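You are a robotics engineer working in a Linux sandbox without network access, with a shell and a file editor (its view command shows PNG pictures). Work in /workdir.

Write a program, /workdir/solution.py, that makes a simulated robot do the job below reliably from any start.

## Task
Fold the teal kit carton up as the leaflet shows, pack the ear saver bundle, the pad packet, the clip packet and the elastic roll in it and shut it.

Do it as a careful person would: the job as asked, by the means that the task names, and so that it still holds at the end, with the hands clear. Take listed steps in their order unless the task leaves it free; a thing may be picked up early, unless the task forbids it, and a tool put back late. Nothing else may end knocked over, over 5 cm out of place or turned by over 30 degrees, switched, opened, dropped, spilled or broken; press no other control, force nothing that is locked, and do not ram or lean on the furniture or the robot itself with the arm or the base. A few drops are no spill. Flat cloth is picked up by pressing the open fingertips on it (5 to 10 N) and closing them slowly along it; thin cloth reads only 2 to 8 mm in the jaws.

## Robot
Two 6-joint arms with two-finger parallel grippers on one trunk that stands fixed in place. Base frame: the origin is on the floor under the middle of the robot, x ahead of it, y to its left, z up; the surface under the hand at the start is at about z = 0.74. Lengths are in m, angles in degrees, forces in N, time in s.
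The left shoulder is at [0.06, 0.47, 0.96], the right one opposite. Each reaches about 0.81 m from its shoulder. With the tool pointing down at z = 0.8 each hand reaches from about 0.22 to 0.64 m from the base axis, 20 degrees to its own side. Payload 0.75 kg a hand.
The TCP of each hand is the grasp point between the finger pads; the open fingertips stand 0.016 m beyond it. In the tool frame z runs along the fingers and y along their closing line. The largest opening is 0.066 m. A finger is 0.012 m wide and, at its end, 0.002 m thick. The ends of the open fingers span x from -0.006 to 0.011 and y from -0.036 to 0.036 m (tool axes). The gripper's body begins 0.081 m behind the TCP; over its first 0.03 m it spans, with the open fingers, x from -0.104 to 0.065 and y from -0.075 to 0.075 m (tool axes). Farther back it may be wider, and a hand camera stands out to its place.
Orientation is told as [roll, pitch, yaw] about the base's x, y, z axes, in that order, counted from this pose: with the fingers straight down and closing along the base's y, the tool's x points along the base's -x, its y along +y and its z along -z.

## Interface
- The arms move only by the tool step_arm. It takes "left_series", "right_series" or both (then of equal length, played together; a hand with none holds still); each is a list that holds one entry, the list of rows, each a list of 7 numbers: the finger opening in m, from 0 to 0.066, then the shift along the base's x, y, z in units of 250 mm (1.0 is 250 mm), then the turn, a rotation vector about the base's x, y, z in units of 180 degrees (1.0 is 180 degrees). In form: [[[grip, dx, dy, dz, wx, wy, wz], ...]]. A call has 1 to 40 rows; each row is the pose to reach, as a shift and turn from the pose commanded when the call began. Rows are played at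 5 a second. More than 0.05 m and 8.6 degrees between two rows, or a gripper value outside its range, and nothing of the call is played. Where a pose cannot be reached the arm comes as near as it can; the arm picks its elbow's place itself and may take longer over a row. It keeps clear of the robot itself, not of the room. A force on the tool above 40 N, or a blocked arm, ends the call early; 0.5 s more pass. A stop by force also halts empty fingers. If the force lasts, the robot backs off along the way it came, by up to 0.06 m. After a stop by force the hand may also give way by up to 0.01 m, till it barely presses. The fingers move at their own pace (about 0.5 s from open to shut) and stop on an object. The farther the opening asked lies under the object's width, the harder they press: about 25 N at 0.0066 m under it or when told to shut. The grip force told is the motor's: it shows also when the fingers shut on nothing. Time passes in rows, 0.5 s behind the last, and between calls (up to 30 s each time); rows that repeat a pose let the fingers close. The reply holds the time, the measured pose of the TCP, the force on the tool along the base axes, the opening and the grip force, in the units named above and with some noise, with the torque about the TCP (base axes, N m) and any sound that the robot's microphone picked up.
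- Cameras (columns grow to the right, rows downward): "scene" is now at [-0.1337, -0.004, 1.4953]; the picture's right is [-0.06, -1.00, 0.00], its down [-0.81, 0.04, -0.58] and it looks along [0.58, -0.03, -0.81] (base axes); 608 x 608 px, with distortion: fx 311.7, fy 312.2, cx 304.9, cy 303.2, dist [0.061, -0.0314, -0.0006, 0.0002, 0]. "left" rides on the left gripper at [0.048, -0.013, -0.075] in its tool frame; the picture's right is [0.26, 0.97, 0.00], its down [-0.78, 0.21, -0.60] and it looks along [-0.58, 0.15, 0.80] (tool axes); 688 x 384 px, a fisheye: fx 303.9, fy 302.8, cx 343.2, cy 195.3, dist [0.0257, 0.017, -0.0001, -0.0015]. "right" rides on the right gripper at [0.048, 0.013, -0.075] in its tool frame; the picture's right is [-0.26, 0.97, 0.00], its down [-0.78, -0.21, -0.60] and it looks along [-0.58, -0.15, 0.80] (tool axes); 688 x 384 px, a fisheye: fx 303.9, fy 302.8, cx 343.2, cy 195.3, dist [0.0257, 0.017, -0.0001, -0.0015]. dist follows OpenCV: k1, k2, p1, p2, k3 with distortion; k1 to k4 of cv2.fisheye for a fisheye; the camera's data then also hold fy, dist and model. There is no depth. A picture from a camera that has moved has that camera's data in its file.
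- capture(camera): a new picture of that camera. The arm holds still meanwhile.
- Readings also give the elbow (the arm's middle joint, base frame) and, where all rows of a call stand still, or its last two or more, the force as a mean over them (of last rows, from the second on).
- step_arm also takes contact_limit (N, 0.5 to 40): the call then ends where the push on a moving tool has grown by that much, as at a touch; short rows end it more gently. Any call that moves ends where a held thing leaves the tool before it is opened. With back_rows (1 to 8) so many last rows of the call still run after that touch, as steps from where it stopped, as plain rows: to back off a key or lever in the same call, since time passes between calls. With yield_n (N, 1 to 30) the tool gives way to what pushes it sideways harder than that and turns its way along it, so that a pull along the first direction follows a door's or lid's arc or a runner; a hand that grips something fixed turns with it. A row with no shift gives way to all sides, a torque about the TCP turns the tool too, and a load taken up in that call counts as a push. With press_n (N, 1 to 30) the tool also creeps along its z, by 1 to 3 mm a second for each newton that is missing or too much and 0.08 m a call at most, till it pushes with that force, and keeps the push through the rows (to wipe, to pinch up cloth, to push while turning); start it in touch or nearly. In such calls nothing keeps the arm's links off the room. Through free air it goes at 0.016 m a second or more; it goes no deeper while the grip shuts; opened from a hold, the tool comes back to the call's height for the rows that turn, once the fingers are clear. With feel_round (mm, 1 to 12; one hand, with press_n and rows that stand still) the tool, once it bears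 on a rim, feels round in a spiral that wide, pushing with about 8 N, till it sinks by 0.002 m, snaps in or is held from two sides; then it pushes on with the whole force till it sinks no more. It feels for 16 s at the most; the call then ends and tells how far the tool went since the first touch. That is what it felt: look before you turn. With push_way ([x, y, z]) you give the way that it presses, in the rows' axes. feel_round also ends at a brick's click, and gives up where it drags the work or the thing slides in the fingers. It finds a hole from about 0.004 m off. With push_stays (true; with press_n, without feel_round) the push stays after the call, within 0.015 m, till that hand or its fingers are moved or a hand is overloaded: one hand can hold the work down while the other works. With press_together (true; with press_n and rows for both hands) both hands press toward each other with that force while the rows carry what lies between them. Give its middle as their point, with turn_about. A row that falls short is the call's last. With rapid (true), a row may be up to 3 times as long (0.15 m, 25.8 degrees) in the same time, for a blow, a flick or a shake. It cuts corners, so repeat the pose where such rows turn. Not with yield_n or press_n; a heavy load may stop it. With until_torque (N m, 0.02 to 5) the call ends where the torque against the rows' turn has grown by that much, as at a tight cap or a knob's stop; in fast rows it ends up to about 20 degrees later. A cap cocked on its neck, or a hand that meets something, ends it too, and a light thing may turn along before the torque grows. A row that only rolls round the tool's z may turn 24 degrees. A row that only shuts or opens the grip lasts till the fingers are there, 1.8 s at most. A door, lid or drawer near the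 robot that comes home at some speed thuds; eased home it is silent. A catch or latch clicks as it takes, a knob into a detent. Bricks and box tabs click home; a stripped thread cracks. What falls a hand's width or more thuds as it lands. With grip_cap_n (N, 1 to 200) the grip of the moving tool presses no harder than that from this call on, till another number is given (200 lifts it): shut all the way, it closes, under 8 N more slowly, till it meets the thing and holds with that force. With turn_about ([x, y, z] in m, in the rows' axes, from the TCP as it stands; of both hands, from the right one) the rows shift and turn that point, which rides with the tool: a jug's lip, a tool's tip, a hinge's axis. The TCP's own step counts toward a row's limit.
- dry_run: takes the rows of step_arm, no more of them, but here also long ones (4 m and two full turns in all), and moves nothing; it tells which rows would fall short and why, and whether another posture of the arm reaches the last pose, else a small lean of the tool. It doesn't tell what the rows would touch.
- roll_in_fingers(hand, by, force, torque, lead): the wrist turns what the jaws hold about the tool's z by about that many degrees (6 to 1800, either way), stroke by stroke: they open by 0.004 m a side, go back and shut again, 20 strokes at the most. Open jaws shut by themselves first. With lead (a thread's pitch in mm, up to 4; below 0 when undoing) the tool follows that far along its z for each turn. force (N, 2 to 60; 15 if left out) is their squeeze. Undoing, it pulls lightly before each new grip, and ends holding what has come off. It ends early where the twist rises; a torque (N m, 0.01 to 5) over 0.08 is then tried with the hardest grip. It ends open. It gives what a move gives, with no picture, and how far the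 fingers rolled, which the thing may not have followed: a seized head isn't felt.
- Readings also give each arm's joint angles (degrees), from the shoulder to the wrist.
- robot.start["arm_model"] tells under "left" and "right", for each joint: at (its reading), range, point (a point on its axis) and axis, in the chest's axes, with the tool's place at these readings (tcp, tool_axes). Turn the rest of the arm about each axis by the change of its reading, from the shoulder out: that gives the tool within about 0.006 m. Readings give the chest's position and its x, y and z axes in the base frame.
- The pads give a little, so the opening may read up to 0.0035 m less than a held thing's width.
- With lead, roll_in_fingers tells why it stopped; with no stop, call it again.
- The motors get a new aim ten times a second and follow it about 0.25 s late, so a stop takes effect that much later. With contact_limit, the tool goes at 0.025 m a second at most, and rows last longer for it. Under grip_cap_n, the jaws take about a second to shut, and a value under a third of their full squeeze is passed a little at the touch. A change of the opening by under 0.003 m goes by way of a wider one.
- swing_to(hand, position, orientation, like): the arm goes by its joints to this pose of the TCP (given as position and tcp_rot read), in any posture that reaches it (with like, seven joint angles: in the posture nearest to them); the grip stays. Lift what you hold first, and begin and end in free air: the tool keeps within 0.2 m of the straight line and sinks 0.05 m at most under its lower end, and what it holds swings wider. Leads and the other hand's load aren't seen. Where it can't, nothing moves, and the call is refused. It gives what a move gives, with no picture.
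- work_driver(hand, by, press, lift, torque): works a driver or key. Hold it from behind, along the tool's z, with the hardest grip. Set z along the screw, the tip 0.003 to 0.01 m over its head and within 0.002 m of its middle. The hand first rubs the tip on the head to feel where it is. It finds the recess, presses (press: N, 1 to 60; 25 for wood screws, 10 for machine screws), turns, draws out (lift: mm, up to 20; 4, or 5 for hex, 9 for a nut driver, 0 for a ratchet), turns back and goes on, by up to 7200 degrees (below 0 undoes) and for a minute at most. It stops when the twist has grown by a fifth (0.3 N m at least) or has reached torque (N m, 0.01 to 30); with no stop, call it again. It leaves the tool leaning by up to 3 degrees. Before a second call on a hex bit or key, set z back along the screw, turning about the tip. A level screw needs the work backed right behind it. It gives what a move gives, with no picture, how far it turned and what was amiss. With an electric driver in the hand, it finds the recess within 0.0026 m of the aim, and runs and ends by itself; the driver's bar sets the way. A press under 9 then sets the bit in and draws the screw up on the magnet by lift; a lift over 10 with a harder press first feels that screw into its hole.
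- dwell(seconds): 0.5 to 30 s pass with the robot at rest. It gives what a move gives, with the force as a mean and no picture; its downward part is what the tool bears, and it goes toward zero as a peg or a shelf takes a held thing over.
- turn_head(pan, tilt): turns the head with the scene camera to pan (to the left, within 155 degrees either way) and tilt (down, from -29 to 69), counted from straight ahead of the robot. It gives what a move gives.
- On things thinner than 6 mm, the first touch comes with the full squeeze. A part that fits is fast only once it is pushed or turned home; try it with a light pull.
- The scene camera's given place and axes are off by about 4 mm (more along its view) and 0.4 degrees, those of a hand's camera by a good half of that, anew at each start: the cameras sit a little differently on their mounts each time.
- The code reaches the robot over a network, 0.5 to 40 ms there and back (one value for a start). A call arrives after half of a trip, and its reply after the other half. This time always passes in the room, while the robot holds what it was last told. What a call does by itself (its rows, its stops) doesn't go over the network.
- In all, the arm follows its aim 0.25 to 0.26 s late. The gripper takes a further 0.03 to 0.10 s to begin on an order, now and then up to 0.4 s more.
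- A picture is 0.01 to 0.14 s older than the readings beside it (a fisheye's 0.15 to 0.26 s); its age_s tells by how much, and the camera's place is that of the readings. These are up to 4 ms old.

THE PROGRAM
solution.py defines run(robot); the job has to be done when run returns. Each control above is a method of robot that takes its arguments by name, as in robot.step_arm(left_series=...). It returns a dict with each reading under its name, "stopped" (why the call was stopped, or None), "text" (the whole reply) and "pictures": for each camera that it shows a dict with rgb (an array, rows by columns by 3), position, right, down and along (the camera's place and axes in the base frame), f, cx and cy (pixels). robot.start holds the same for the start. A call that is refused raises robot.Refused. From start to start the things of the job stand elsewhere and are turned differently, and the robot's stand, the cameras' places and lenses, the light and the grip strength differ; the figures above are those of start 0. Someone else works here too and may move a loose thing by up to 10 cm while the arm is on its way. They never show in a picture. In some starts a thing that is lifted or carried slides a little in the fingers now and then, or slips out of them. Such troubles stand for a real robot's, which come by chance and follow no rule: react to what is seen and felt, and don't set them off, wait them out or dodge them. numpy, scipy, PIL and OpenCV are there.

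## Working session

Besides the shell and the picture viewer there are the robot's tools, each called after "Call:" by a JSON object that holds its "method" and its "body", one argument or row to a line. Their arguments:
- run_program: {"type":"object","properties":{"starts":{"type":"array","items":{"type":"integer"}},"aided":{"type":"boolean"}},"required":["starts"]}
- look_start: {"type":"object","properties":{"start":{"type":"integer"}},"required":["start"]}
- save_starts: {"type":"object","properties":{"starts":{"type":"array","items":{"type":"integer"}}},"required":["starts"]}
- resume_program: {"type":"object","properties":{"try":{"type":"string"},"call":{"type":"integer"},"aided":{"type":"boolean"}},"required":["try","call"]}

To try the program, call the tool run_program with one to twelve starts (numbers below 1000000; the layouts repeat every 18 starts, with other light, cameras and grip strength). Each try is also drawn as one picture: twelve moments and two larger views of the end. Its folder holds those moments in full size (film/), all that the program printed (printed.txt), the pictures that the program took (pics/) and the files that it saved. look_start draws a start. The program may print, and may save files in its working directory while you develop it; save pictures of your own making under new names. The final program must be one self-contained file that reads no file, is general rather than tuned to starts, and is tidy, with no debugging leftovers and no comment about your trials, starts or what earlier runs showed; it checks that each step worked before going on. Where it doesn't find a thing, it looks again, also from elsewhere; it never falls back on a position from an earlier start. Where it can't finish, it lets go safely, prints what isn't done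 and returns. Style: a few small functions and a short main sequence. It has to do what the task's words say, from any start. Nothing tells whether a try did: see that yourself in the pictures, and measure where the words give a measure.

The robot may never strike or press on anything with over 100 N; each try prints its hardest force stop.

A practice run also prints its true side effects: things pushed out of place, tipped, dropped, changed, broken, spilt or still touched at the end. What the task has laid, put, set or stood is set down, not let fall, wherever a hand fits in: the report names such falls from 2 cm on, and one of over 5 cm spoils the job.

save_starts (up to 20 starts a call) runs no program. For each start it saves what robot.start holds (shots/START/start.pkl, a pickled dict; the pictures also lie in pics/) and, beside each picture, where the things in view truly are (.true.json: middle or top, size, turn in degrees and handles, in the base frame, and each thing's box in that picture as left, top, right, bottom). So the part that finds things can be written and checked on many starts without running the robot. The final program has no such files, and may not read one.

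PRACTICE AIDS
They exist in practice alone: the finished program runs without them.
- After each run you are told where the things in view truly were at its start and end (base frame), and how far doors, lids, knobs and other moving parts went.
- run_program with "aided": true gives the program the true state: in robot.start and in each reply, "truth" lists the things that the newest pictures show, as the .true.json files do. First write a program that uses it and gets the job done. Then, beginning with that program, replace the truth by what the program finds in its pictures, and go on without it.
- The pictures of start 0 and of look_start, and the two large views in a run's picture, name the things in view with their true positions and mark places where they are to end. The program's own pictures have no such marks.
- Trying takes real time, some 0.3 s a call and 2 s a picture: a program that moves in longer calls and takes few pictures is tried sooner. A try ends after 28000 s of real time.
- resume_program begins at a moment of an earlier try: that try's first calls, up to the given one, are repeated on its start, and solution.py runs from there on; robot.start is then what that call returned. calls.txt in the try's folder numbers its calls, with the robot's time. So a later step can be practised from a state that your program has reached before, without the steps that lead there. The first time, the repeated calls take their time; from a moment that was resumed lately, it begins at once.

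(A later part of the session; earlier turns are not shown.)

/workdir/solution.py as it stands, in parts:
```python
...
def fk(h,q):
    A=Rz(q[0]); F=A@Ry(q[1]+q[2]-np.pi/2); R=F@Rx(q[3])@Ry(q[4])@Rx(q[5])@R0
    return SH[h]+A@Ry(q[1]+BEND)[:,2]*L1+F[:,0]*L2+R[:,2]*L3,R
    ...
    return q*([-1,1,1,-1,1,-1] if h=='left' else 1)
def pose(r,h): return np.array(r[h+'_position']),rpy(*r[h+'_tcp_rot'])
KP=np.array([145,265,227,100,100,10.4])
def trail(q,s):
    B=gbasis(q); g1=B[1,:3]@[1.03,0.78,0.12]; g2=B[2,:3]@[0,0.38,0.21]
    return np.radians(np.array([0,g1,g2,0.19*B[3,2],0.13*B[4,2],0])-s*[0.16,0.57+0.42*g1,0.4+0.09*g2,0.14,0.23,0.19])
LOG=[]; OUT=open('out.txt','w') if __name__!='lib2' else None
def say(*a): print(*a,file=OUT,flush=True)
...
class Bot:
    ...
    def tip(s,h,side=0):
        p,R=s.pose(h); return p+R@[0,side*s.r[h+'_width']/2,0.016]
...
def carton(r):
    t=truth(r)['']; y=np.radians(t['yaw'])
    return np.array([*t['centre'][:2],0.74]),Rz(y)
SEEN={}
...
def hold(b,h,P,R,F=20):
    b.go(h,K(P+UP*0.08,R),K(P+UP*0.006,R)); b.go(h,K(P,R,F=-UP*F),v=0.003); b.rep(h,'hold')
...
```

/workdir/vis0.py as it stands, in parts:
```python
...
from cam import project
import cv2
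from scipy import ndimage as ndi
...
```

Call:
{"method": "resume_program", "body": {
  "try": "028_start7",
  "call": 239,
  "aided": true
}}

```text
start 7: the program ran to its end; ended at 529 s after 32 calls; force stops 0; side effects: kit box is still touched; picture: runs/029_start7/film.png
truly, at the start (base frame, m): teal kit carton middle [0.392, -0.112, 0.741], turned 157.0 degrees; ear saver bundle middle [0.268, 0.258, 0.75], turned 41.0 degrees; teal kit carton inside top [0.392, -0.113, 0.743], turned 157.0 degrees; pad packet middle [0.545, 0.148, 0.751], turned -6.0 degrees; clip packet middle [0.456, 0.219, 0.751], turned -101.0 degrees; elastic roll middle [0.308, 0.144, 0.75], turned 180.0 degrees; teal kit carton right side middle [0.279, -0.064, 0.741], turned to 0.0 degrees (shut 90.0, open 0.0); teal kit carton right front ear middle [0.329, 0.054, 0.741], turned to -0.0 degrees (shut 90.0, open 0.0); shield visor middle [0.499, 0.49, 0.82], turned -93.0 degrees; wide pad middle [0.245, 0.38, 0.749], turned -85.0 degrees; teal kit carton front wall middle [0.442, 0.006, 0.741], turned to -0.0 degrees (shut 90.0, open 0.0); chin guard middle [0.391, 0.49, 0.747], turned -88.0 degrees; teal kit carton right back ear middle [0.229, -0.182, 0.741], turned to 0.0 degrees (shut 90.0, open 0.0); teal kit carton wall top middle [0.454, 0.034, 0.741], turned to -0.0 degrees (shut 90.0, open 0.0); wide pad middle [0.245, 0.45, 0.749], turned -88.0 degrees; teal kit carton inner wall middle [0.465, 0.061, 0.741], turned to 0.0 degrees (shut 90.0, open 0.0)
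truly, at the end (base frame, m): teal kit carton middle [0.361, -0.143, 0.741], turned 178.0 degrees; ear saver bundle middle [0.268, 0.258, 0.75], turned 41.0 degrees; teal kit carton inside top [0.361, -0.144, 0.743], turned 178.0 degrees; pad packet middle [0.545, 0.148, 0.751], turned -6.0 degrees; clip packet middle [0.456, 0.219, 0.751], turned -101.0 degrees; elastic roll middle [0.308, 0.144, 0.75], turned 180.0 degrees; teal kit carton back wall middle [0.358, -0.271, 0.741], turned to 0.1 degrees (shut 90.0, open 0.0); teal kit carton left back ear middle [0.437, -0.25, 0.776], turned to 75.6 degrees (shut 90.0, open 0.0); teal kit carton right back ear middle [0.284, -0.247, 0.773], turned to 73.9 degrees (shut 90.0, open 0.0); teal kit carton left side middle [0.467, -0.146, 0.766], turned to 69.6 degrees (shut 90.0, open 0.0); teal kit carton right side middle [0.259, -0.14, 0.768], turned to 77.9 degrees (shut 90.0, open 0.0); teal kit carton inner wall middle [0.365, -0.004, 0.813], turned to 43.4 degrees (shut 90.0, open 0.0); teal kit carton wall top middle [0.365, -0.004, 0.784], turned to 3.0 degrees (shut 90.0, open 0.0); teal kit carton right front ear middle [0.29, -0.036, 0.773], turned to 76.8 degrees (shut 90.0, open 0.0); teal kit carton front wall middle [0.365, -0.024, 0.762], turned to 48.7 degrees (shut 90.0, open 0.0); teal kit carton left front ear middle [0.443, -0.041, 0.776], turned to 78.1 degrees (shut 90.0, open 0.0)
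truly, parts that move: teal kit carton right side turns from 90 (shut) to 0 (open) degrees: 0 at the start, 0 to 90.1 on the way, 77.9 at the end; teal kit carton right front ear turns from 90 (shut) to 0 (open) degrees: -0 at the start, -0 to 139.7 on the way, 76.8 at the end; teal kit carton front wall turns from 90 (shut) to 0 (open) degrees: -0 at the start, -0 to 91.6 on the way, 48.7 at the end; teal kit carton right back ear turns from 90 (shut) to 0 (open) degrees: 0 at the start, 0 to 74.1 on the way, 73.9 at the end; teal kit carton wall top turns from 90 (shut) to 0 (open) degrees: -0 at the start, -0 to 14.4 on the way, 3 at the end; teal kit carton inner wall turns from 90 (shut) to 0 (open) degrees: 0 at the start, 0 to 78.5 on the way, 43.4 at the end; teal kit carton back wall turns from 90 (shut) to 0 (open) degrees: 0.1 at the start, -3.5 to 0.3 on the way, 0.1 at the end; teal kit carton left back ear turns from 90 (shut) to 0 (open) degrees: 75.8 at the start, 75.6 to 75.8 on the way, 75.6 at the end
real time moves 70 pics 12
```

```bash
cd /workdir; cat $(ls -d runs/*|tail -1)/out.txt
```

```text
7 raised r e1.1,-0.2,-0.4 F3,4,-2 g1.9/29 rs=85.2 rfe=74.5 rbe=73.9 lfe=77.4 ls=65 lbe=75.6 C362,-126,751/-179/4
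8 under l e3.5,7.4,-3.8 F-3,7,-1 g0.0/20  C360,-131,751/179/5
11 let go r e0.7,-0.6,-1.4 F2,1,-2 g39.8/0 iw=1.9 wt=2.3 rs=84.3 fw=3 C359,-135,742/180/0
13 hold r e-1.4,-0.6,-1.3 F10,6,15 g0.0/23  C359,-136,741/180/0
14 (8, 78) l e2.3,1.2,2.0 F-3,5,0 g39.6/0 iw=55.5 wt=14.4 fw=47.9 rfe=78.2 rs=80 C361,-143,741/178/0
15 (-28, 66) l e1.3,-2.5,8.1 F0,-1,3 g40.6/3 wt=12.4 iw=70.1 fw=75.4 rfe=85.7 lfe=90.8 rs=78 C361,-143,741/178/0
17 (-36, 54) l e1.0,-8.8,17.5 F0,-2,7 g43.2/3 iw=67.6 fw=87.7 rfe=89 lfe=108.8 ls=67.3 C361,-143,741/178/0
18 (-35, 40) l e0.5,-14.8,30.1 F-1,-2,10 g38.9/3 iw=69 fw=91.6 rfe=96.2 lfe=116.5 ls=69.5 C361,-143,741/178/0
19 (-25, 31) l e1.3,-18.8,38.5 F-4,3,15 g27.8/3 rfe=93.8 lfe=115.1 C361,-143,741/178/0
21 (-15, 29) l e1.7,-19.8,42.7 F3,-15,19 g17.8/2 iw=72.8 fw=82.9 rfe=87.7 lfe=103.3 ls=68.4 C361,-143,741/178/0
22 (-8, 29) l e1.7,-18.9,43.4 F1,-12,21 g9.8/1 iw=75.5 fw=75.7 rfe=85.8 lfe=93.2 C361,-143,741/178/0
23 pinch l e2.2,-17.2,43.2 F-7,7,20 g0.0/23 iw=78.5 wt=11.4 fw=69.8 rfe=84.1 lfe=85.8 C361,-143,741/178/0
    left hand out of reach, approached as far as the arm can row 1 (row 1: the arm can't take that pose from this posture; short by 0.0 m and 4.0 degrees)
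STOP None
27 free l e0.3,0.6,-1.3 F-4,12,-4 g40.1/0 ls=69.6 iw=43.4 wt=3 rfe=76.8 fw=48.7 lfe=78.1 C361,-143,741/178/0
30  r e0.4,-6.4,-1.3 F2,-4,19 g0.0/23  C361,-143,741/178/0
```

```bash
cd /workdir; mkdir -p src old; mv e[0-9]*.py old/; cat > src/a_arm.py <<'E'
"""Folds the teal kit carton as its leaflet shows, packs the four parts of the kit in it and shuts it."""
import cv2
import numpy as np
from scipy import ndimage
from scipy.optimize import least_squares
from scipy.spatial import cKDTree
from scipy.spatial.transform import Rotation

X, Y, UP = np.eye(3)
TABLE = 0.74


class Failed(Exception):
    """A step could not be done."""


# ---------------------------------------------------------------- geometry

def unit(v):
    return np.asarray(v, float) / np.linalg.norm(v)


def turn(axis, degrees):
    return Rotation.from_rotvec(np.radians(degrees) * np.asarray(axis, float)).as_matrix()


def toward(a, b, degrees):
    """Direction a, turned by so many degrees toward the direction b that is square to it."""
    return a * np.cos(np.radians(degrees)) + b * np.sin(np.radians(degrees))


def tool(along, closing):
    """Tool axes with the fingers pointing along one direction and closing along another."""
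    z = unit(along)
    y = unit(closing - z * (closing @ z))
    return np.stack([np.cross(y, z), y, z], 1)


def leaning(heading, lean):
    """Tool axes with the fingers pointing down and, by lean degrees, toward a level heading."""
    return tool(toward(-UP, heading, lean), np.cross(UP, heading))


# ---------------------------------------------------------------- arms

DOWN = np.diag([-1.0, 1.0, -1.0])
SHOULDER = {'left': np.array([0.06, 0.47, 0.96]), 'right': np.array([0.06, -0.47, 0.96])}
UPPER_ARM, FOREARM, WRIST_TO_TCP, TCP_TO_TIP, ELBOW_BEND = 0.30585, 0.3, 0.1998, 0.016, 11.227
FLANGE = turn(Y, -90) @ DOWN
JOINT_STIFFNESS = np.array([145, 265, 227, 100, 100, 10.4])


def links(side, q):
    """For joint angles q: the TCP, the tool axes, and each joint's axis and place."""
    waist = turn(UP, q[0])
    forearm = waist @ turn(Y, q[1] + q[2] - 90)
    rolled = forearm @ turn(X, q[3])
    axes = rolled @ turn(Y, q[4]) @ turn(X, q[5]) @ FLANGE
    elbow = SHOULDER[side] + toward(UP, waist[:, 0], q[1] + ELBOW_BEND) * UPPER_ARM
    wrist = elbow + forearm[:, 0] * FOREARM
    hinges = np.array([UP, waist[:, 1], waist[:, 1], forearm[:, 0], rolled[:, 1], axes[:, 2]])
    return wrist + axes[:, 2] * WRIST_TO_TCP, axes, hinges, np.array([SHOULDER[side]] * 2 + [elbow] + [wrist] * 3)


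def forward(side, q):
    return links(side, q)[:2]


def inverse(side, tcp, axes):
    wrist = tcp - axes[:, 2] * WRIST_TO_TCP - SHOULDER[side]
    out = np.hypot(*wrist[:2])
    far = min(np.linalg.norm(wrist), UPPER_ARM + FOREARM - 1e-4)
    waist = np.degrees(np.arctan2(wrist[1], wrist[0]))
    rise = np.arccos((UPPER_ARM ** 2 + far ** 2 - FOREARM ** 2) / (2 * UPPER_ARM * far))
    inner = np.arccos((UPPER_ARM ** 2 + FOREARM ** 2 - far ** 2) / (2 * UPPER_ARM * FOREARM))
    shoulder = np.degrees(np.arctan2(out, wrist[2]) - rise) - ELBOW_BEND
    elbow = 180 - np.degrees(inner) + ELBOW_BEND
    m = (turn(UP, waist) @ turn(Y, shoulder + elbow - 90)).T @ axes @ FLANGE.T
    hand = np.arctan2(m[1, 0], -m[2, 0]), np.arccos(np.clip(m[0, 0], -1, 1)), np.arctan2(m[0, 1], m[0, 2])
    return np.array([waist, shoulder, elbow, *np.degrees(hand)])


def lag(side, q, motion=0.0, push=np.zeros(3)):
    """Degrees by which the soft joints stay off their command, from weight, friction and a push at the tips."""
    tcp, axes, hinges, places = links(side, q)
    upper, fore = np.sin(np.radians(q[1] + ELBOW_BEND)), np.sin(np.radians(q[1] + q[2]))
    hand = hinges @ np.cross(UP, axes[:, 2])
    sag = np.array([0, 1.03 * upper + 0.78 * fore, 0.38 * fore, 0, 0, 0]) + hand * [0, 0.12, 0.21, 0.19, 0.13, 0]
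    friction = np.array([0.16, 0.57 + 0.42 * sag[1], 0.4 + 0.09 * sag[2], 0.14, 0.23, 0.19])
    torque = np.cross(hinges, tcp + axes[:, 2] * TCP_TO_TIP - places) @ push
    return sag - motion * friction - np.degrees(torque / JOINT_STIFFNESS)


class Aim:
    """Where a fingertip is to be: finger -1 or 1, or 0 for the middle between them.

    The jaws are expected to stand at gap and are told to go to gap less squeeze.
    """

    def __init__(self, tip, axes, gap=0.0, finger=0, push=np.zeros(3), squeeze=0.0):
        self.tip, self.axes, self.gap = np.asarray(tip, float), axes, gap
        self.finger, self.push, self.squeeze = finger, push, squeeze

    def but(self, **changes):
        return Aim(**{**vars(self), **changes})

    def moved(self, shift):
        return self.but(tip=self.tip + shift, push=np.zeros(3))

    def point(self, finger, gap):
        return self.tip + self.axes[:, 1] * (finger * gap - self.finger * self.gap) / 2

    def joints(self, side):
        return inverse(side, self.point(0, 0) - self.axes[:, 2] * TCP_TO_TIP, self.axes)

    def steps_to(self, goal, step, swing):
        start = self.point(goal.finger, goal.gap)
        spin = Rotation.from_matrix(goal.axes @ self.axes.T).as_rotvec()
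        count = 1 + int(max(np.linalg.norm(goal.tip - start) / step, np.degrees(np.linalg.norm(spin)) / swing,
                            np.linalg.norm(goal.push - self.push) / 5))
        return [goal.but(tip=start + (goal.tip - start) * f, push=self.push + (goal.push - self.push) * f,
                         axes=Rotation.from_rotvec(spin * f).as_matrix() @ self.axes)
                for f in np.arange(1, count + 1) / count]


class Hand:
    """One arm, moved by the true place of its fingertips."""

    def __init__(self, robot, side):
        self.robot, self.side, self.reply = robot, side, robot.start
        self.offsets = np.zeros(6)
        self.aim = self.here().but(gap=np.clip(self.width, 0, 0.066))
        self.command = None

    @property
    def width(self):
        return self.reply[self.side + '_width']

    def read_joints(self):
        axes = Rotation.from_euler('xyz', self.reply[self.side + '_tcp_rot'], degrees=True).as_matrix() @ DOWN
        return inverse(self.side, np.array(self.reply[self.side + '_position']), axes)

    def here(self):
        tcp, axes = forward(self.side, self.read_joints() + self.offsets)
        return Aim(tcp + axes[:, 2] * TCP_TO_TIP, axes, self.width)

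    def swing(self, aim):
        """Goes to the aim by the joints, which also makes the arm's commanded pose known."""
        q = aim.joints(self.side)
        tcp, axes = forward(self.side, q - self.offsets - lag(self.side, q))
        angles = Rotation.from_matrix(axes @ DOWN).as_euler('xyz', degrees=True)
        self.reply = self.robot.swing_to(hand=self.side, position=tcp.tolist(), orientation=angles.tolist())
        self.command = tcp, axes
        self.aim = self.aim.but(tip=aim.point(0, 0), axes=aim.axes, finger=0, push=np.zeros(3))

    def play(self, aims, **options):
        """Plays one row for each aim and returns how many of them were reached."""
        joints = np.array([aim.joints(self.side) for aim in [self.aim] + aims])
        motion = np.clip(np.diff(joints, axis=0) / 0.03, -1, 1)
        arrived = np.flatnonzero(~motion[1:].any(1)) + 1
        motion[arrived] = motion[arrived - 1]
        poses = [forward(self.side, q - self.offsets - lag(self.side, q, m, aim.push))
                 for q, m, aim in zip(joints[1:], motion, aims)]
        origin, axes = self.command
        rows = [[float(np.clip(aim.gap - aim.squeeze, 0, 0.066)), *((p - origin) / 0.25).tolist(),
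                 *(Rotation.from_matrix(r @ axes.T).as_rotvec() / np.pi).tolist()] for (p, r), aim in zip(poses, aims)]
        self.reply = self.robot.step_arm(**{self.side + '_series': [rows]}, **options)
        self.command, self.aim = poses[-1], aims[-1]
        if not self.reply['stopped'] and not any('out of reach' in key for key in self.reply):
            return len(aims)
        say('STOP', self.reply['stopped'], [v for k, v in self.reply.items() if 'out of reach' in k])  # DEBUG
        row = re.search(r'row (\d+)', self.reply['stopped'] or '')
        done = int(row[1]) - 1 if row else len(aims) - 1
        self.aim = aims[done]
        self.swing(self.here())
        return done

    def go(self, *goals, step=0.025, swing=7, wait=0, cap=None):
        """Moves through the goals, waits so many rows at the last, and carries on after a jolt has stopped it."""
        aims = []
        for start, goal in zip((self.aim,) + goals, goals):
            aims += start.steps_to(goal, step, swing)
        aims += aims[-1:] * (2 + wait)
        stops = 0
        while aims:
            done = self.play(aims[:40], **({'grip_cap_n': cap} if cap else {}))
            stops += done < len(aims[:40])
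            if stops > 2:
                raise Failed(f'the {self.side} arm is blocked')
            aims = aims[done:]

    def rise(self, height=0.08):
        self.go(self.aim.moved(UP * height))

    def shut(self, force=27):
        self.go(self.aim.but(tip=self.aim.point(0, 0), finger=0, gap=0.0), wait=3, cap=force)
        return self.width

    def open(self, gap):
        self.go(self.aim.but(tip=self.aim.point(0, 0), finger=0, gap=gap, squeeze=0.0))

    def press(self, point, axes, force=22):
        """Sets the shut fingers on a point and leaves them pressing down there."""
        aim = Aim(point, axes)
        self.go(aim.moved(UP * 0.08), aim.moved(UP * 0.006))
        self.go(aim.but(push=-UP * force), step=0.003)

E
sed -i 's/^import cv2/import re\n\nimport cv2/' src/a_arm.py
cat > src/d_fold.py <<'E'

# ---------------------------------------------------------------- folding

SIDE, END, WALL, CARD = 0.0965, 0.1016, 0.0533, 0.003


def rock_wall_up(hand, carton, side, along, reach):
    """Levers a flat side wall up until its edge stands at most reach outside its crease.

    One fingertip presses into the crease while the other nips the wall's edge and is rocked up over it;
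    each rock leaves the card a little higher and so gives the next a better hold.
    """
    out, crease = carton.axes[:, 0] * side, carton.at(SIDE * side, along, CARD)

    def fork(roll, gap, force, squeeze=0.0):
        return Aim(crease, tool(toward(-UP, out, roll), toward(out, UP, roll) * side), gap, -side, -UP * force, squeeze)

    crease = crease - out * 0.005
    hand.go(fork(-3.2, 0.066, 0).moved(UP * 0.075), fork(-3.2, 0.066, 0).moved(UP * 0.005))
    hand.go(fork(-3.2, 0.066, 18), step=0.002)
    gap = 0.058
    for top in [9] + [47] * 7:
        hand.go(fork(-3.2, gap, 18, 0.066), cap=9, wait=1)
        gap = hand.width
        rep(hand, 'pinch')  # DEBUG
        crease = crease + out * ((hand.here().point(-side, gap) - crease) @ out)
        if gap < reach:
            return fork(0, CARD, 3, CARD)
        wide = min(0.066, gap + 0.008)
        hand.go(fork(top, gap, 16, 0.006), wait=2, cap=11)
        rep(hand, 'top')  # DEBUG
        hand.go(fork(top / 4, gap, 14, 0.006), *[fork(top / 4, wide, 14)] * 2, fork(-3.2, wide, 18))
    raise Failed('a side wall would not come up')


def wall_grip(carton, side, along, gap=0.0):
    return Aim(carton.at(SIDE * side, along, 0.007), tool(-UP, carton.axes[:, 0]), gap)


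def crease_side(hand, carton, side, top=158):
    """Folds a raised side wall nearly flat, so that it springs back to upright."""
    out, hinge = carton.axes[:, 0] * side, carton.at(SIDE * side, 0.05, CARD / 2)
    axes = leaning(-carton.axes[:, 1], 25)

    def arc(angles):
        return [Aim(hinge + toward(out, UP, a) * 0.044 + toward(-UP, out, a) * 0.0035 + UP * 0.002, axes) for a in angles]

    beside = Aim(hinge + out * 0.056 + UP * 0.014, axes)
    hand.go(beside.moved(UP * 0.06), beside)
    hand.go(*arc(np.linspace(35, top - 25, 8)), *arc(np.linspace(top - 20, top, 5)), wait=15)
    rep(hand, 'side over')  # DEBUG
    back = arc(np.linspace(top - 12, 76, 7))
    hand.go(*back, back[-1].moved(UP * 0.03))
    rep(hand, 'side rest')  # DEBUG


def fold_ear(hand, carton, side, end, top=140):
    """Sweeps an ear well past square with one finger, low down so that its side wall does not tip."""
    inward, ahead = -carton.axes[:, 0] * side, carton.axes[:, 1] * end
    axes = leaning(-ahead, 35)
    hinge = carton.at(0.098 * side, 0.1033 * end, 0.02)

    def arc(angles):
        return [Aim(hinge + toward(ahead, inward, a) * 0.043, axes, 0.066, -np.sign(axes[:, 1] @ inward)) for a in angles]

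    sweep, back = arc(np.linspace(-48, top, 13)), arc(np.linspace(top - 15, 55, 5))
    hand.go(sweep[0].moved(UP * 0.055), *sweep, wait=4)
    rep(hand, 'ear over')  # DEBUG
    hand.go(*back, back[-1].moved(UP * 0.055))
    rep(hand, 'ear rest')  # DEBUG


def roll_front_wall(left, right, carton):
    out, crease = -carton.axes[:, 1], carton.at(0.01, -END, 0)

    def at(ahead, height, lean, gap, pitch=0):
        axes = tool(toward(-UP, -out, lean), toward(out, -UP, lean)) @ turn(Y, -pitch)
        return Aim(crease + (out * ahead + UP * height) / 1000, axes, gap / 1000, -1)

    grip = wall_grip(carton, 1, -0.04, 0.04).moved(UP * 0.005)
    right.go(grip.moved(UP * 0.06), grip)
    right.shut()
    right.go(right.aim.moved(UP * 0.028), step=0.007)
    left.go(at(130, 80, 45, 0), at(130, 9, 45, 0), at(100, 9, 45, 0))
    rep(left, 'under')  # DEBUG
    right.go(grip.but(gap=0.0).moved(UP * 0.003), step=0.007)
    right.open(0.04)
    right.rise(0.06)
    right.press(carton.at(0, 0.04, CARD), tool(toward(-UP, out, 28), UP), 25)
    rep(right, 'hold')  # DEBUG
    for ks in ([(96, 30, 45, 0), (85, 48, 45, 0)], [(60, 55, 45, 0)], [(32, 70, 45, 20), (8, 78, 45, 40)], [(-10, 75, 45, 40), (-28, 66, 42, 40, 5)], [(-36, 54, 25, 42, 10)], [(-35, 40, 8, 38, 15)], [(-25, 31, 0, 27, 15)], [(-15, 29, 0, 17, 15)], [(-8, 29, 0, 10, 15)]):
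        left.go(*[at(*k) for k in ks], step=0.008, swing=4)
        rep(left, str(ks[-1][:2]))
        if ks[-1][0] in (-28, -25): left.robot.capture(camera='right')
    left.shut()
    rep(left, 'pinch'); left.robot.capture(camera='right')
    left.open(0.04)
    left.rise()
    rep(left, 'free')

E
cat > src/x_debug.py <<'E'

import pickle, time
OFF={'left':[0.84,-0.27,0.21,-1.79,1.38,1.02],'right':[1.4,0.0,0.1,-2.74,-0.84,0.5]}
LOG=[]; SEEN={}; LAST={}
OUT=open('out.txt','w') if __name__!='dry' else None
def say(*a): print(*a,file=OUT,flush=True)
class Spy:
    def __init__(s,robot): s.r=robot; s.start=robot.start; s.Refused=robot.Refused; LAST['r']=robot.start
    def __getattr__(s,n):
        def f(**k):
            r=getattr(s.r,n)(**k); LOG.append((n,k,r))
            if n!='capture': LAST['r']=r
            for key in r:
                if 'sound' in key or 'hear' in key: say('   SOUND',len(LOG),r[key])
            return r
        return f
def truth(): return {t['name'].replace('teal kit carton','').strip():t for t in LAST['r'].get('truth',[])}
def angs():
    T=truth(); s=''
    for n,t in T.items():
        if 'now' in t and abs(t['now']-SEEN.get(n,0))>1.4: SEEN[n]=t['now']; s+=''.join(w[0] for w in n.split())+'=%.0f '%t['now']
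    c='C%d,%d,%d/%d/%d'%(*np.round(np.array(T['']['centre'])*1000),T['']['yaw']%360,T['']['tilt']) if '' in T else ''
    if c!=SEEN.get('C'): SEEN['C']=c; s+=c
    return s
def rep(h,tag=''):
    a=h.aim; e=(h.here().point(a.finger,a.gap)-a.tip)*1000
    say(len(LOG),tag,h.side[0],'e%.0f,%.0f,%.0f'%tuple(e+.001),'F%.0f,%.0f,%.0f'%tuple(h.reply[h.side+'_contact_force']),'g%.1f/%.0f'%(h.width*1000,h.reply[h.side+'_grip_force']),angs())
class Pose:
    def __init__(s,x,y,yaw): s.origin=np.array([x,y,TABLE]); s.axes=turn(UP,yaw)
    def at(s,*p): return s.origin+s.axes@p
def true_carton():
    t=truth()['']; return Pose(*t['centre'][:2],t['yaw'])
def look(robot,*cams):
    for c in cams: robot.capture(camera=c)
    robot.dwell(seconds=0.5); return true_carton()
def hands(robot):
    H=[Hand(robot,s) for s in('left','right')]
    for h in H: h.offsets=np.array(OFF[h.side]); h.aim=h.here().but(gap=h.aim.gap); q=h.read_joints(); h.command=forward(h.side,q-lag(h.side,q))
    return H
def run(robot):
    try: main(Spy(robot))
    finally: pickle.dump((robot.start,LOG),open('log.pkl','wb'))
E
cat > m1.py <<'E'
def main(robot):
    left,right=hands(robot)
    left.swing(Aim([0.3,0.2,0.9],leaning(-Y,20))); right.swing(Aim([0.3,-0.2,0.9],leaning(Y,0)))
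    c=look(robot,'scene','right')
    grip=rock_wall_up(right,c,1,0.02,0.041); right.go(grip,wait=4,cap=27); rep(right,'face grip')
    right.go(wall_grip(Pose(0.36,-0.13,180),1,0.02).moved(-UP*0.003),step=0.012,swing=3); right.open(0.04); right.rise(0.07); rep(right,'moved')
    c=true_carton()
    rock_wall_up(right,c,-1,0.06,0.048); right.go(right.aim.but(gap=0.06,squeeze=0).moved(UP*0.002)); right.rise(0.07); right.go(Aim(c.at(0,0.08,0.1),leaning(Y,25)))
    c=look(robot,'scene'); left.press(c.at(0,-0.05,0.005),leaning(c.axes[:,1],27)); rep(left,'hold')
    for side in (-1,1): crease_side(right,c,side)
    for side in (1,-1): fold_ear(right,c,side,1)
    left.rise(); c=look(robot,'left'); left.go(left.aim.moved(Y*0.08)); right.press(c.at(0,0.04,0.005),leaning(-c.axes[:,1],28))
    for side in (-1,1): fold_ear(left,c,side,-1)
    right.rise(); left.go(Aim([0.33,0.15,0.86],leaning(-Y,35))); c=look(robot,'scene','right')
    roll_front_wall(left,right,c); look(robot,'scene','right','left'); rep(left)
E
cat > mk.sh <<'E'
cat src/a_arm.py src/d_fold.py src/x_debug.py $1 > solution.py
E
cat > dry.py <<'E'
"""python3 dry.py x y yaw [-v]: plays solution.py's main on ideal arms and reports limits and clearances per step"""
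import sys,numpy as np
from scipy.spatial import cKDTree
G={'__name__':'dry'}; exec(compile(open('solution.py').read(),'solution.py','exec'),G); globals().update({k:v for k,v in G.items() if k!='__name__'})
def box(x,y,z,s=0.012): return np.array(np.meshgrid(*[np.linspace(a,b,int(abs(b-a)/s)+2) for a,b in(x,y,z)])).reshape(3,-1).T
BODY=np.vstack([box((-.025,.025),(-.075,.075),(-.081,-.111)),box((-.104,0),(-.03,.03),(-.081,-.14)),box((0,.065),(-.03,.03),(-.07,-.11)),box((-.06,.025),(-.035,.035),(-.11,-.22))])-[0,0,0.016]
def fingers(g):
    return np.array([[sx*(0.006+0.35*min(u,0.06)),sy*(g/2+t*(0.002+0.3*u)),-u] for u in np.arange(0,0.1,0.006) for sx in(-1,0,1) for sy in(-1,1) for t in(0,1)])
def cloud(a): p=a.point(0,0); return p+fingers(a.gap)@a.axes.T,p+BODY@a.axes.T
x,y,yaw=map(float,sys.argv[1:4]); HS={}; ACC=[]; T=[0]
class FR:
    start={'left_position':[.3,.3,.97],'right_position':[.3,-.3,.97],**{h+k:v for h in SHOULDER for k,v in(('_tcp_rot',[0,0,0]),('_width',.003))}}
    def __getattr__(s,n): return lambda **k:s.start
class TT(dict):
    def __missing__(s,k): return {'now':45}
G['truth']=lambda:TT({'':dict(centre=[x,y,.741],yaw=yaw,tilt=0)})
def play(s,aims,**k):
    HS[s.side]=s; T[0]+=len(aims)*.2+.5
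    for a in aims:
        s.aim=a; c={h:cloud(HS[h].aim) for h in HS}; hh=cKDTree(np.vstack(c['left'])).query(np.vstack(c['right']))[0].min() if len(c)>1 else 1
        q=a.joints(s.side); A=np.vstack(c[s.side]); lo=A[(A[:,2]<0.84)&(A[:,2]>0.775)]
        ACC.append((s.side,[q[1],-q[2],abs(q[3]),q[4],-q[4],abs(q[5]),-(c[s.side][1][:,2].min()-.74)*1e3,-(lo[:,0].min() if len(lo) else .999)*1e3,A[:,0].max()*1e3,-hh*1e3]))
    return len(aims)
def rep(h=None,tag=''):
    for h in SHOULDER:
        a=[v for k,v in ACC if k==h]
        if a:
            m=np.max(a,0); bad=m>[66,-30,170,122,-8,172,-8,-185,560,-12]
            if bad.any() or '-v' in sys.argv: print('%3.0fs %-12s %s '%(T[0],tag,h[0])+' '.join('%s%s=%.0f'%('!'*int(b),n,abs(v) if i!=6 else -v) for i,(n,v,b) in enumerate(zip('sh el fr wp wpmin roll z xmin xmax hh'.split(),m,bad))))
    ACC.clear()
Hand.play=play; Hand.swing=lambda s,a:play(s,[a]); Hand.here=lambda s:s.aim.but(tip=s.aim.point(0,0),finger=0); Hand.width=property(lambda s:max(0.003,s.aim.gap-0.006) if hasattr(s,'aim') else 0)
G['rep']=rep; G['say']=lambda*a:0; G['main'](FR()); rep(0,'end'); print('time',round(T[0]))
E
sh mk.sh m1.py; python3 dry.py .36 -.13 180
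```

```text
Traceback (most recent call last):
  File "/workdir/dry.py", line 32, in <module>
    G['rep']=rep; G['say']=lambda*a:0; G['main'](FR()); rep(0,'end'); print('time',round(T[0]))
                                       ~~~~~~~~~^^^^^^
  File "solution.py", line 353, in main
    left,right=hands(robot)
               ~~~~~^^^^^^^
  File "solution.py", line 346, in hands
    H=[Hand(robot,s) for s in('left','right')]
       ~~~~^^^^^^^^^
  File "solution.py", line 134, in __init__
    self.aim = self.here().but(gap=np.clip(self.width, 0, 0.066))
               ~~~~~~~~~^^
  File "/workdir/dry.py", line 31, in <lambda>
    Hand.play=play; Hand.swing=lambda s,a:play(s,[a]); Hand.here=lambda s:s.aim.but(tip=s.aim.point(0,0),finger=0); Hand.width=property(lambda s:max(0.003,s.aim.gap-0.006) if hasattr(s,'aim') else 0)
                                                                          ^^^^^
AttributeError: 'Hand' object has no attribute 'aim'
```

```bash
cd /workdir; sed -i "s/Hand.here=lambda s:s.aim.but(tip=s.aim.point(0,0),finger=0)/here0=Hand.here; Hand.here=lambda s:s.aim.but(tip=s.aim.point(0,0),finger=0) if hasattr(s,'aim') else here0(s)/" dry.py; python3 dry.py .36 -.13 180; python3 - <<'E'
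import numpy as np, lib2
G={'__name__':'dry'}; exec(open('/workdir/solution.py').read(),G)
rng=np.random.default_rng(0)
for i in range(3):
    q=np.array([40,30,90,20,60,-30])+rng.normal(0,15,6); s=np.sign(rng.normal(size=6))
    print(np.abs(lib2.fk('right',np.radians(q))[0]-G['forward']('right',q)[0]).max(), np.round(np.degrees(lib2.trail(np.radians(q),s))-G['lag']('right',q,s),3)*100, G['inverse']('right',*G['forward']('right',q))-q)
E
```

```text
  7s pinch        r sh=27 el=110 fr=5 wp=63 wpmin=34 roll=42 z=85 !xmin=155 xmax=375 hh=190
 12s pinch        r sh=27 el=116 fr=5 wp=38 wpmin=34 roll=33 z=86 !xmin=155 xmax=319 hh=222
 19s pinch        r sh=43 el=93 fr=28 wp=77 wpmin=34 roll=60 z=42 !xmin=155 xmax=427 hh=217
 21s face grip    r sh=28 el=114 fr=4 wp=38 wpmin=35 roll=32 z=87 !xmin=165 xmax=333 hh=222
 31s pinch        r sh=48 el=72 fr=2 wp=70 wpmin=51 roll=58 z=85 xmin=246 !xmax=566 hh=194
 36s pinch        r sh=48 el=73 fr=2 wp=61 wpmin=53 roll=58 z=86 xmin=402 !xmax=566 hh=280
 47s hold         r sh=48 el=72 fr=35 wp=70 wpmin=40 roll=87 z=86 xmin=358 !xmax=566 hh=264
 57s side over    r sh=45 el=81 fr=39 wp=54 wpmin=36 roll=92 z=66 xmin=378 !xmax=588 !hh=7
 59s side rest    r sh=36 el=93 fr=38 wp=48 wpmin=37 roll=91 z=81 xmin=392 xmax=546 !hh=10
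 70s side over    r sh=29 el=99 fr=89 wp=45 wpmin=15 roll=123 z=66 !xmin=132 xmax=522 !hh=7
 72s side rest    r sh=19 el=130 fr=56 wp=25 wpmin=20 roll=99 z=81 xmin=219 xmax=373 !hh=10
time 158
0.0 [0. 0. 0. 0. 0. 0.] [ 0.  0.  0.  0. -0. -0.]
5.551115123125783e-17 [0. 0. 0. 0. 0. 0.] [ 0.  0.  0.  0. -0. -0.]
2.220446049250313e-16 [ 0.  0.  0. -0.  0.  0.] [-0. -0.  0.  0. -0. -0.]
```

```bash
cd /workdir; python3 - <<'E'
s=open('src/d_fold.py').read()
s=s.replace("SIDE * side, 0.05, CARD / 2","SIDE * side, 0.06, CARD / 2").replace("leaning(-carton.axes[:, 1], 25)","leaning(-carton.axes[:, 1], 28)").replace("out * 0.056 + UP * 0.014","out * 0.048 + UP * 0.032").replace("np.linspace(35, top - 25, 8)","np.linspace(50, top - 25, 7)").replace("beside.moved(UP * 0.06)","beside.moved(UP * 0.045)")
open('src/d_fold.py','w').write(s)
s=open('m1.py').read()
a=s.index("    grip=rock"); e=s.index("    c=look(robot,'scene'); left.press")
s=s[:a]+"""    for side,y in ((1,0.0),(-1,0.06)):
        grip=rock_wall_up(right,c,side,y,0.041); right.go(grip,wait=4,cap=27); rep(right,'face grip')
        right.go(wall_grip(Pose(0.365,-0.13,180),side,y).moved(-UP*0.003),step=0.012,swing=3); right.open(0.04); right.rise(0.07); rep(right,'moved')
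        c=true_carton()
    right.go(Aim(c.at(0,0.08,0.1),leaning(Y,25)))
"""+s[e:].replace("0,-0.05,0.005","0,-0.055,0.005")
open('m1.py','w').write(s)
E
sh mk.sh m1.py; python3 dry.py .365 -.13 180 | grep -v pinch
```

```text
 21s face grip    r sh=30 el=110 fr=3 wp=40 wpmin=37 roll=31 z=87 !xmin=170 xmax=338 hh=206
 46s face grip    r sh=47 el=76 fr=2 wp=59 wpmin=54 roll=58 z=87 xmin=435 !xmax=561 hh=277
 66s side over    r sh=42 el=84 fr=46 wp=53 wpmin=36 roll=100 z=69 xmin=347 !xmax=584 hh=27
time 167
```

Call:
{"method": "run_program", "body": {
  "starts": [7],
  "aided": true
}}

```text
start 7: the program crashed; ended at 67 s after 31 calls; force stops 0; side effects: kit box right side is still touched; picture: runs/030_start7/film.png
truly, at the start (base frame, m): teal kit carton middle [0.392, -0.112, 0.741], turned 157.0 degrees; ear saver bundle middle [0.268, 0.258, 0.75], turned 41.0 degrees; teal kit carton inside top [0.392, -0.113, 0.743], turned 157.0 degrees; pad packet middle [0.545, 0.148, 0.751], turned -6.0 degrees; clip packet middle [0.456, 0.219, 0.751], turned -101.0 degrees; elastic roll middle [0.308, 0.144, 0.75], turned 180.0 degrees; teal kit carton right side middle [0.279, -0.064, 0.741], turned to 0.0 degrees (shut 90.0, open 0.0); teal kit carton right front ear middle [0.329, 0.054, 0.741], turned to -0.0 degrees (shut 90.0, open 0.0); shield visor middle [0.499, 0.49, 0.82], turned -93.0 degrees; wide pad middle [0.245, 0.38, 0.749], turned -85.0 degrees; teal kit carton front wall middle [0.442, 0.006, 0.741], turned to -0.0 degrees (shut 90.0, open 0.0); chin guard middle [0.391, 0.49, 0.747], turned -88.0 degrees; teal kit carton right back ear middle [0.229, -0.182, 0.741], turned to 0.0 degrees (shut 90.0, open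 0.0); teal kit carton wall top middle [0.454, 0.034, 0.741], turned to -0.0 degrees (shut 90.0, open 0.0); wide pad middle [0.245, 0.45, 0.749], turned -88.0 degrees; teal kit carton inner wall middle [0.465, 0.061, 0.741], turned to 0.0 degrees (shut 90.0, open 0.0)
truly, at the end (base frame, m): teal kit carton middle [0.393, -0.112, 0.741], turned 158.0 degrees; ear saver bundle middle [0.268, 0.258, 0.75], turned 41.0 degrees; teal kit carton inside top [0.392, -0.114, 0.743], turned 158.0 degrees; pad packet middle [0.545, 0.148, 0.751], turned -6.0 degrees; clip packet middle [0.456, 0.219, 0.751], turned -101.0 degrees; elastic roll middle [0.308, 0.144, 0.75], turned 180.0 degrees; teal kit carton right side middle [0.278, -0.067, 0.741], turned to 0.0 degrees (shut 90.0, open 0.0); teal kit carton right front ear middle [0.326, 0.052, 0.742], turned to 0.2 degrees (shut 90.0, open 0.0); teal kit carton right back ear middle [0.231, -0.185, 0.742], turned to 0.6 degrees (shut 90.0, open 0.0); teal kit carton front wall middle [0.44, 0.007, 0.742], turned to 0.0 degrees (shut 90.0, open 0.0); teal kit carton back wall middle [0.345, -0.231, 0.742], turned to 0.0 degrees (shut 90.0, open 0.0); teal kit carton wall top middle [0.452, 0.035, 0.742], turned to 0.0 degrees (shut 90.0, open 0.0); teal kit carton inner wall middle [0.462, 0.062, 0.742], turned to 0.0 degrees (shut 90.0, open 0.0); wide pad middle [0.245, 0.38, 0.749], turned -85.0 degrees; teal kit carton left side middle [0.507, -0.158, 0.742], turned to 0.0 degrees (shut 90.0, open 0.0); teal kit carton right lid wing middle [0.193, -0.307, 0.742], turned to 0.0 degrees (shut 90.0, open 0.0)
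truly, parts that move: teal kit carton right side turns from 90 (shut) to 0 (open) degrees: 0 at the start, 0 to 0.3 on the way, 0 at the end; teal kit carton right front ear turns from 90 (shut) to 0 (open) degrees: -0 at the start, -0 to 0.2 on the way, 0.2 at the end; teal kit carton front wall turns from 90 (shut) to 0 (open) degrees: -0 at the start, -0 to 0.1 on the way, 0 at the end; teal kit carton right back ear turns from 90 (shut) to 0 (open) degrees: 0 at the start, 0 to 0.6 on the way, 0.6 at the end; teal kit carton wall top turns from 90 (shut) to 0 (open) degrees: -0 at the start, -0 to -0 on the way, 0 at the end; teal kit carton inner wall turns from 90 (shut) to 0 (open) degrees: 0 at the start, 0 to 0 on the way, 0 at the end; teal kit carton back wall turns from 90 (shut) to 0 (open) degrees: -0 at the start, -0 to 0.1 on the way, 0 at the end; teal kit carton lid turns from 90 (shut) to 0 (open) degrees: 0 at the start, 0 to 0 on the way, 0 at the end
Traceback (most recent call last):
  File "solution.py", line 350, in run
    try: main(Spy(robot))
         ~~~~^^^^^^^^^^^^
  File "solution.py", line 357, in main
    grip=rock_wall_up(right,c,side,y,0.041); right.go(grip,wait=4,cap=27); rep(right,'face grip')
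  File "solution.py", line 242, in rock_wall_up
    raise Failed('a side wall would not come up')
<run_path>.Failed: a side wall would not come up
```

```bash
cd /workdir; cat $(ls -d runs/*|tail -1)/out.txt
```

```text
8 pinch r e-6,2,1 F1,10,16 g54.7/4 C391,-111,741/157/0
9 top r e-1,-1,0 F3,4,9 g49.0/0 C389,-111,741/158/0
11 pinch r e-2,-1,1 F-4,-2,15 g47.3/4 C390,-110,741/158/0
12 top r e1,-2,-1 F7,5,12 g39.4/0 C389,-110,741/158/0
14 pinch r e-1,-1,0 F0,2,14 g46.1/8 
15 top r e1,-2,-1 F10,6,11 g37.9/0 
17 pinch r e-1,-1,1 F0,2,13 g45.6/8 C390,-110,741/158/0
18 top r e0,-2,-1 F-5,-3,12 g37.9/0 C389,-110,741/158/0
20 pinch r e-2,-1,0 F-0,-0,15 g44.6/8 
21 top r e1,-2,-1 F-7,-8,15 g36.7/0 
23 pinch r e-1,-2,1 F-1,-1,14 g43.4/8 
24 top r e1,-2,-1 F-1,-2,14 g36.0/0 
26 pinch r e0,-2,1 F4,4,14 g43.4/8 C390,-111,741/158/0
27 top r e1,-2,-0 F3,2,12 g36.0/0 C389,-111,741/158/0
29 pinch r e-0,-1,1 F1,2,12 g43.2/8 C390,-111,741/158/0
30 top r e-0,-2,-1 F-3,-3,14 g35.3/0 
```

```bash
cd /workdir; python3 - <<'E'
s=open('src/d_fold.py').read()
a=s.index("    crease = crease - out * 0.005"); e=s.index("    raise Failed('a side wall")
s=s[:a]+'''    def height(finger):
        return hand.here().point(finger, 0.059)[2]

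    crease = crease - out * 0.006
    hand.go(fork(-7, 0.065, 0).moved(UP * 0.075), fork(-7, 0.065, 0).moved(UP * 0.011))
    hand.go(fork(-7, 0.065, 10), step=0.002)
    table = height(side)
    hand.go(fork(1, 0.065, 20), swing=3)
    crease[2] = height(-side)
    level = np.degrees((table + 0.0002 - crease[2]) / 0.059)
    hand.go(fork(level + 1, 0.065, 20))
    level += 1 - np.degrees((height(side) - table - 0.0002) / 0.059)
    say('table %.4f card %.4f level %.1f' % (table, crease[2], level))  # DEBUG
    gap = 0.059
    for top in [level + 12.5] + [47] * 7:
        hand.go(fork(level, gap, 20, 0.066), cap=10, wait=2)
        gap = hand.width
        rep(hand, 'pinch %.1f' % ((height(side) - table) * 1000))  # DEBUG
        crease = crease + out * ((hand.here().point(-side, gap) - crease) @ out)
        if gap < reach:
            return fork(0, CARD, 3, CARD)
        wide = min(0.066, gap + 0.008)
        hand.go(fork(top, gap, 18, 0.006), wait=2, cap=12, swing=5)
        rep(hand, 'top')  # DEBUG
        hand.go(fork(top / 4, gap, 14, 0.006), *[fork(top / 4, wide, 14)] * 2, fork(level, wide, 20))
'''+s[e:]
open('src/d_fold.py','w').write(s)
s=open('src/x_debug.py').read().replace("    finally: pickle","    except Failed as e: say('FAILED',e)\n    finally: pickle")
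open('src/x_debug.py','w').write(s)
E
sh mk.sh m1.py; python3 dry.py .365 -.13 180 | tail -1
```

```text
time 193
```

Call:
{"method": "run_program", "body": {
  "starts": [7],
  "aided": true
}}

```text
start 7: the program crashed; ended at 192 s after 82 calls; force stops 0; side effects: kit box is still touched; picture: runs/031_start7/film.png
truly, at the start (base frame, m): teal kit carton middle [0.392, -0.112, 0.741], turned 157.0 degrees; ear saver bundle middle [0.268, 0.258, 0.75], turned 41.0 degrees; teal kit carton inside top [0.392, -0.113, 0.743], turned 157.0 degrees; pad packet middle [0.545, 0.148, 0.751], turned -6.0 degrees; clip packet middle [0.456, 0.219, 0.751], turned -101.0 degrees; elastic roll middle [0.308, 0.144, 0.75], turned 180.0 degrees; teal kit carton right side middle [0.279, -0.064, 0.741], turned to 0.0 degrees (shut 90.0, open 0.0); teal kit carton right front ear middle [0.329, 0.054, 0.741], turned to -0.0 degrees (shut 90.0, open 0.0); shield visor middle [0.499, 0.49, 0.82], turned -93.0 degrees; wide pad middle [0.245, 0.38, 0.749], turned -85.0 degrees; teal kit carton front wall middle [0.442, 0.006, 0.741], turned to -0.0 degrees (shut 90.0, open 0.0); chin guard middle [0.391, 0.49, 0.747], turned -88.0 degrees; teal kit carton right back ear middle [0.229, -0.182, 0.741], turned to 0.0 degrees (shut 90.0, open 0.0); teal kit carton wall top middle [0.454, 0.034, 0.741], turned to -0.0 degrees (shut 90.0, open 0.0); wide pad middle [0.245, 0.45, 0.749], turned -88.0 degrees; teal kit carton inner wall middle [0.465, 0.061, 0.741], turned to 0.0 degrees (shut 90.0, open 0.0)
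truly, at the end (base frame, m): teal kit carton middle [0.351, -0.128, 0.741], turned -178.0 degrees; ear saver bundle middle [0.268, 0.258, 0.75], turned 41.0 degrees; teal kit carton inside top [0.351, -0.129, 0.743], turned -178.0 degrees; pad packet middle [0.545, 0.148, 0.751], turned -6.0 degrees; elastic roll middle [0.308, 0.144, 0.75], turned 180.0 degrees; teal kit carton right front ear middle [0.24, -0.004, 0.766], turned to -11.0 degrees (shut 90.0, open 0.0); teal kit carton back wall middle [0.355, -0.256, 0.741], turned to 0.1 degrees (shut 90.0, open 0.0); teal kit carton right back ear middle [0.28, -0.236, 0.773], turned to 74.9 degrees (shut 90.0, open 0.0); teal kit carton left back ear middle [0.432, -0.236, 0.774], turned to 65.9 degrees (shut 90.0, open 0.0); teal kit carton front wall middle [0.347, 0.001, 0.742], turned to 0.1 degrees (shut 90.0, open 0.0); teal kit carton wall top middle [0.347, 0.03, 0.742], turned to -0.1 degrees (shut 90.0, open 0.0); teal kit carton right side middle [0.249, -0.131, 0.768], turned to 78.2 degrees (shut 90.0, open 0.0); teal kit carton left side middle [0.455, -0.125, 0.767], turned to 74.4 degrees (shut 90.0, open 0.0); teal kit carton inner wall middle [0.346, 0.06, 0.742], turned to -0.1 degrees (shut 90.0, open 0.0); teal kit carton left front ear middle [0.425, -0.019, 0.775], turned to 73.4 degrees (shut 90.0, open 0.0); teal kit carton lid middle [0.358, -0.379, 0.742], turned to -0.1 degrees (shut 90.0, open 0.0)
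truly, parts that move: teal kit carton right side turns from 90 (shut) to 0 (open) degrees: 0 at the start, 0 to 146 on the way, 78.2 at the end; teal kit carton right front ear turns from 90 (shut) to 0 (open) degrees: -0 at the start, -27 to -0 on the way, -11 at the end; teal kit carton front wall turns from 90 (shut) to 0 (open) degrees: -0 at the start, -0 to 0.5 on the way, 0.1 at the end; teal kit carton right back ear turns from 90 (shut) to 0 (open) degrees: 0 at the start, -26.9 to 141.4 on the way, 74.9 at the end; teal kit carton wall top turns from 90 (shut) to 0 (open) degrees: -0 at the start, -0.1 to -0 on the way, -0.1 at the end; teal kit carton inner wall turns from 90 (shut) to 0 (open) degrees: 0 at the start, -0.1 to 0 on the way, -0.1 at the end; teal kit carton back wall turns from 90 (shut) to 0 (open) degrees: -0 at the start, -0.1 to 0.2 on the way, 0.1 at the end; teal kit carton lid turns from 90 (shut) to 0 (open) degrees: 0 at the start, -0.2 to 0.1 on the way, -0.1 at the end
Traceback (most recent call last):
  File "solution.py", line 360, in run
    try: main(Spy(robot))
         ~~~~^^^^^^^^^^^^
  File "solution.py", line 376, in main
    for side in (-1,1): fold_ear(left,c,side,-1)
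                        ~~~~~~~~^^^^^^^^^^^^^^^^
  File "solution.py", line 286, in fold_ear
    hand.go(sweep[0].moved(UP * 0.055), *sweep, wait=4)
    ~~~~~~~^^^^^^^^^^^^^^^^^^^^^^^^^^^^^^^^^^^^^^^^^^^^
  File "solution.py", line 188, in go
    done = self.play(aims[:40], **({'grip_cap_n': cap} if cap else {}))
  File "solution.py", line 169, in play
    self.reply = self.robot.step_arm(**{self.side + '_series': [rows]}, **options)
                 ~~~~~~~~~~~~~~~~~~~^^^^^^^^^^^^^^^^^^^^^^^^^^^^^^^^^^^^^^^^^^^^^^
  File "solution.py", line 330, in f
    r=getattr(s.r,n)(**k); LOG.append((n,k,r))
Refused: row 1 steps farther than a row can; nothing moved
```

```bash
cd /workdir; cat $(ls -d runs/*|tail -1)/out.txt
```

```text
table 0.7412 card 0.7437 level -2.1
10 pinch -0.1 r e-0,-2,-0 F-1,-2,13 g58.8/8 C392,-112,741/157/0
11 top r e-0,-2,-1 F4,5,14 g52.3/0 
13 pinch -0.0 r e1,-3,0 F0,-0,13 g57.6/9 C394,-113,741/157/0
14 top r e-1,-1,-1 F-3,-2,14 g49.2/0 rs=3 
16 pinch -0.1 r e1,-2,-0 F0,0,16 g55.0/9 C396,-114,741/157/0
17 top r e-3,-0,-0 F3,3,15 g49.9/5 rs=50 
19 pinch -0.2 r e2,-4,-0 F5,5,15 g46.6/8 rs=22 C398,-116,741/157/0
20 top r e-0,-2,1 F-9,-8,17 g44.2/11 rs=72 
22 pinch -0.1 r e4,-4,-0 F8,7,15 g39.6/6 rs=38 
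23 face grip r e-3,0,1 F-2,0,2 g1.9/29 rs=88 C396,-115,741/157/0
26 moved r e0,-1,0 F0,0,-2 g40.1/0 rs=49 C381,-131,742/178/0
table 0.7407 card 0.7433 level -2.2
31 pinch 0.3 r e-1,-1,0 F9,4,16 g58.8/8 C380,-132,741/178/0
32 top r e-4,-2,-0 F-4,-2,15 g53.0/0 C380,-133,741/177/0
34 pinch -0.0 r e-2,-2,-0 F-6,-4,15 g58.8/8 C378,-133,741/178/0
35 top r e-2,-2,-1 F1,1,16 g51.8/0 C378,-133,741/177/0
37 pinch 0.2 r e-2,-2,0 F3,2,16 g58.8/8 C377,-133,741/177/0
38 top r e-2,-2,-1 F4,3,14 g51.1/0 ls=3 
40 pinch 0.0 r e-2,-2,-0 F-7,-3,15 g58.6/9 C375,-134,741/177/0
41 top r e-1,-2,0 F2,-2,15 g55.2/0 ls=9 C374,-134,741/177/0
43 pinch -0.0 r e-3,-2,0 F-10,-6,14 g56.6/9 C372,-134,741/176/0
44 top r e-1,-3,-1 F4,-0,11 g48.7/0 ls=23 C369,-134,741/176/0
46 pinch -0.6 r e-6,-3,-0 F-2,-0,18 g50.6/8 ls=17 C367,-135,741/176/0
47 top r e-0,-2,0 F5,3,14 g46.1/6 ls=68 C365,-135,741/176/0
49 pinch -0.3 r e-6,-2,0 F-4,-2,20 g42.0/4 ls=33 C364,-135,741/176/0
50 top r e-1,-2,-1 F4,3,14 g34.6/0 ls=91 C365,-136,741/177/0
52 pinch 0.0 r e-5,-2,0 F-3,-0,16 g33.6/6 ls=48 C363,-137,741/177/0
53 face grip r e1,-1,-0 F11,7,3 g1.9/29 ls=89 C363,-138,741/178/0
56 moved r e0,-1,-0 F4,2,-1 g39.8/0 ls=49 C351,-137,742/180/0
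61 hold l e-0,0,3 F14,-21,16 g0.0/23 C351,-138,741/180/0
63 side over r e11,-0,9 F7,1,4 g0.0/23 lbe=-7 ls=138 lfe=-7 C350,-137,741/179/0
64 side rest r e-0,-0,0 F4,2,-0 g0.0/22 lbe=-1 ls=78 lfe=-1 
66 side over r e-6,5,5 F-11,-1,9 g0.0/23 rbe=-27 rs=146 rfe=-27 C355,-134,741/181/0
67 side rest r e1,-1,-1 F0,-1,-3 g0.0/22 rbe=-11 rs=82 rfe=-11 
68 ear over r e1,-1,-1 F3,0,-2 g66.0/0 rbe=141 rs=78 
69 ear rest r e-0,-1,-1 F2,0,-1 g66.0/0 rbe=75 
70 ear over r e-2,-1,-0 F-5,-1,-1 g66.0/0 lbe=126 ls=76 C354,-134,741/181/0
71 ear rest r e-1,-0,-0 F-2,2,-1 g66.0/0 lbe=66 
78 ear over l e-1,1,-0 F-4,4,-1 g65.5/0 lfe=138 C351,-128,741/182/0
79 ear rest l e1,0,-0 F5,-6,-2 g65.5/0 lfe=73 
STOP None ["row 9 (row 9: the arm would meet the robot's body; short by 0.014 m and 1.0 degrees)"]
```

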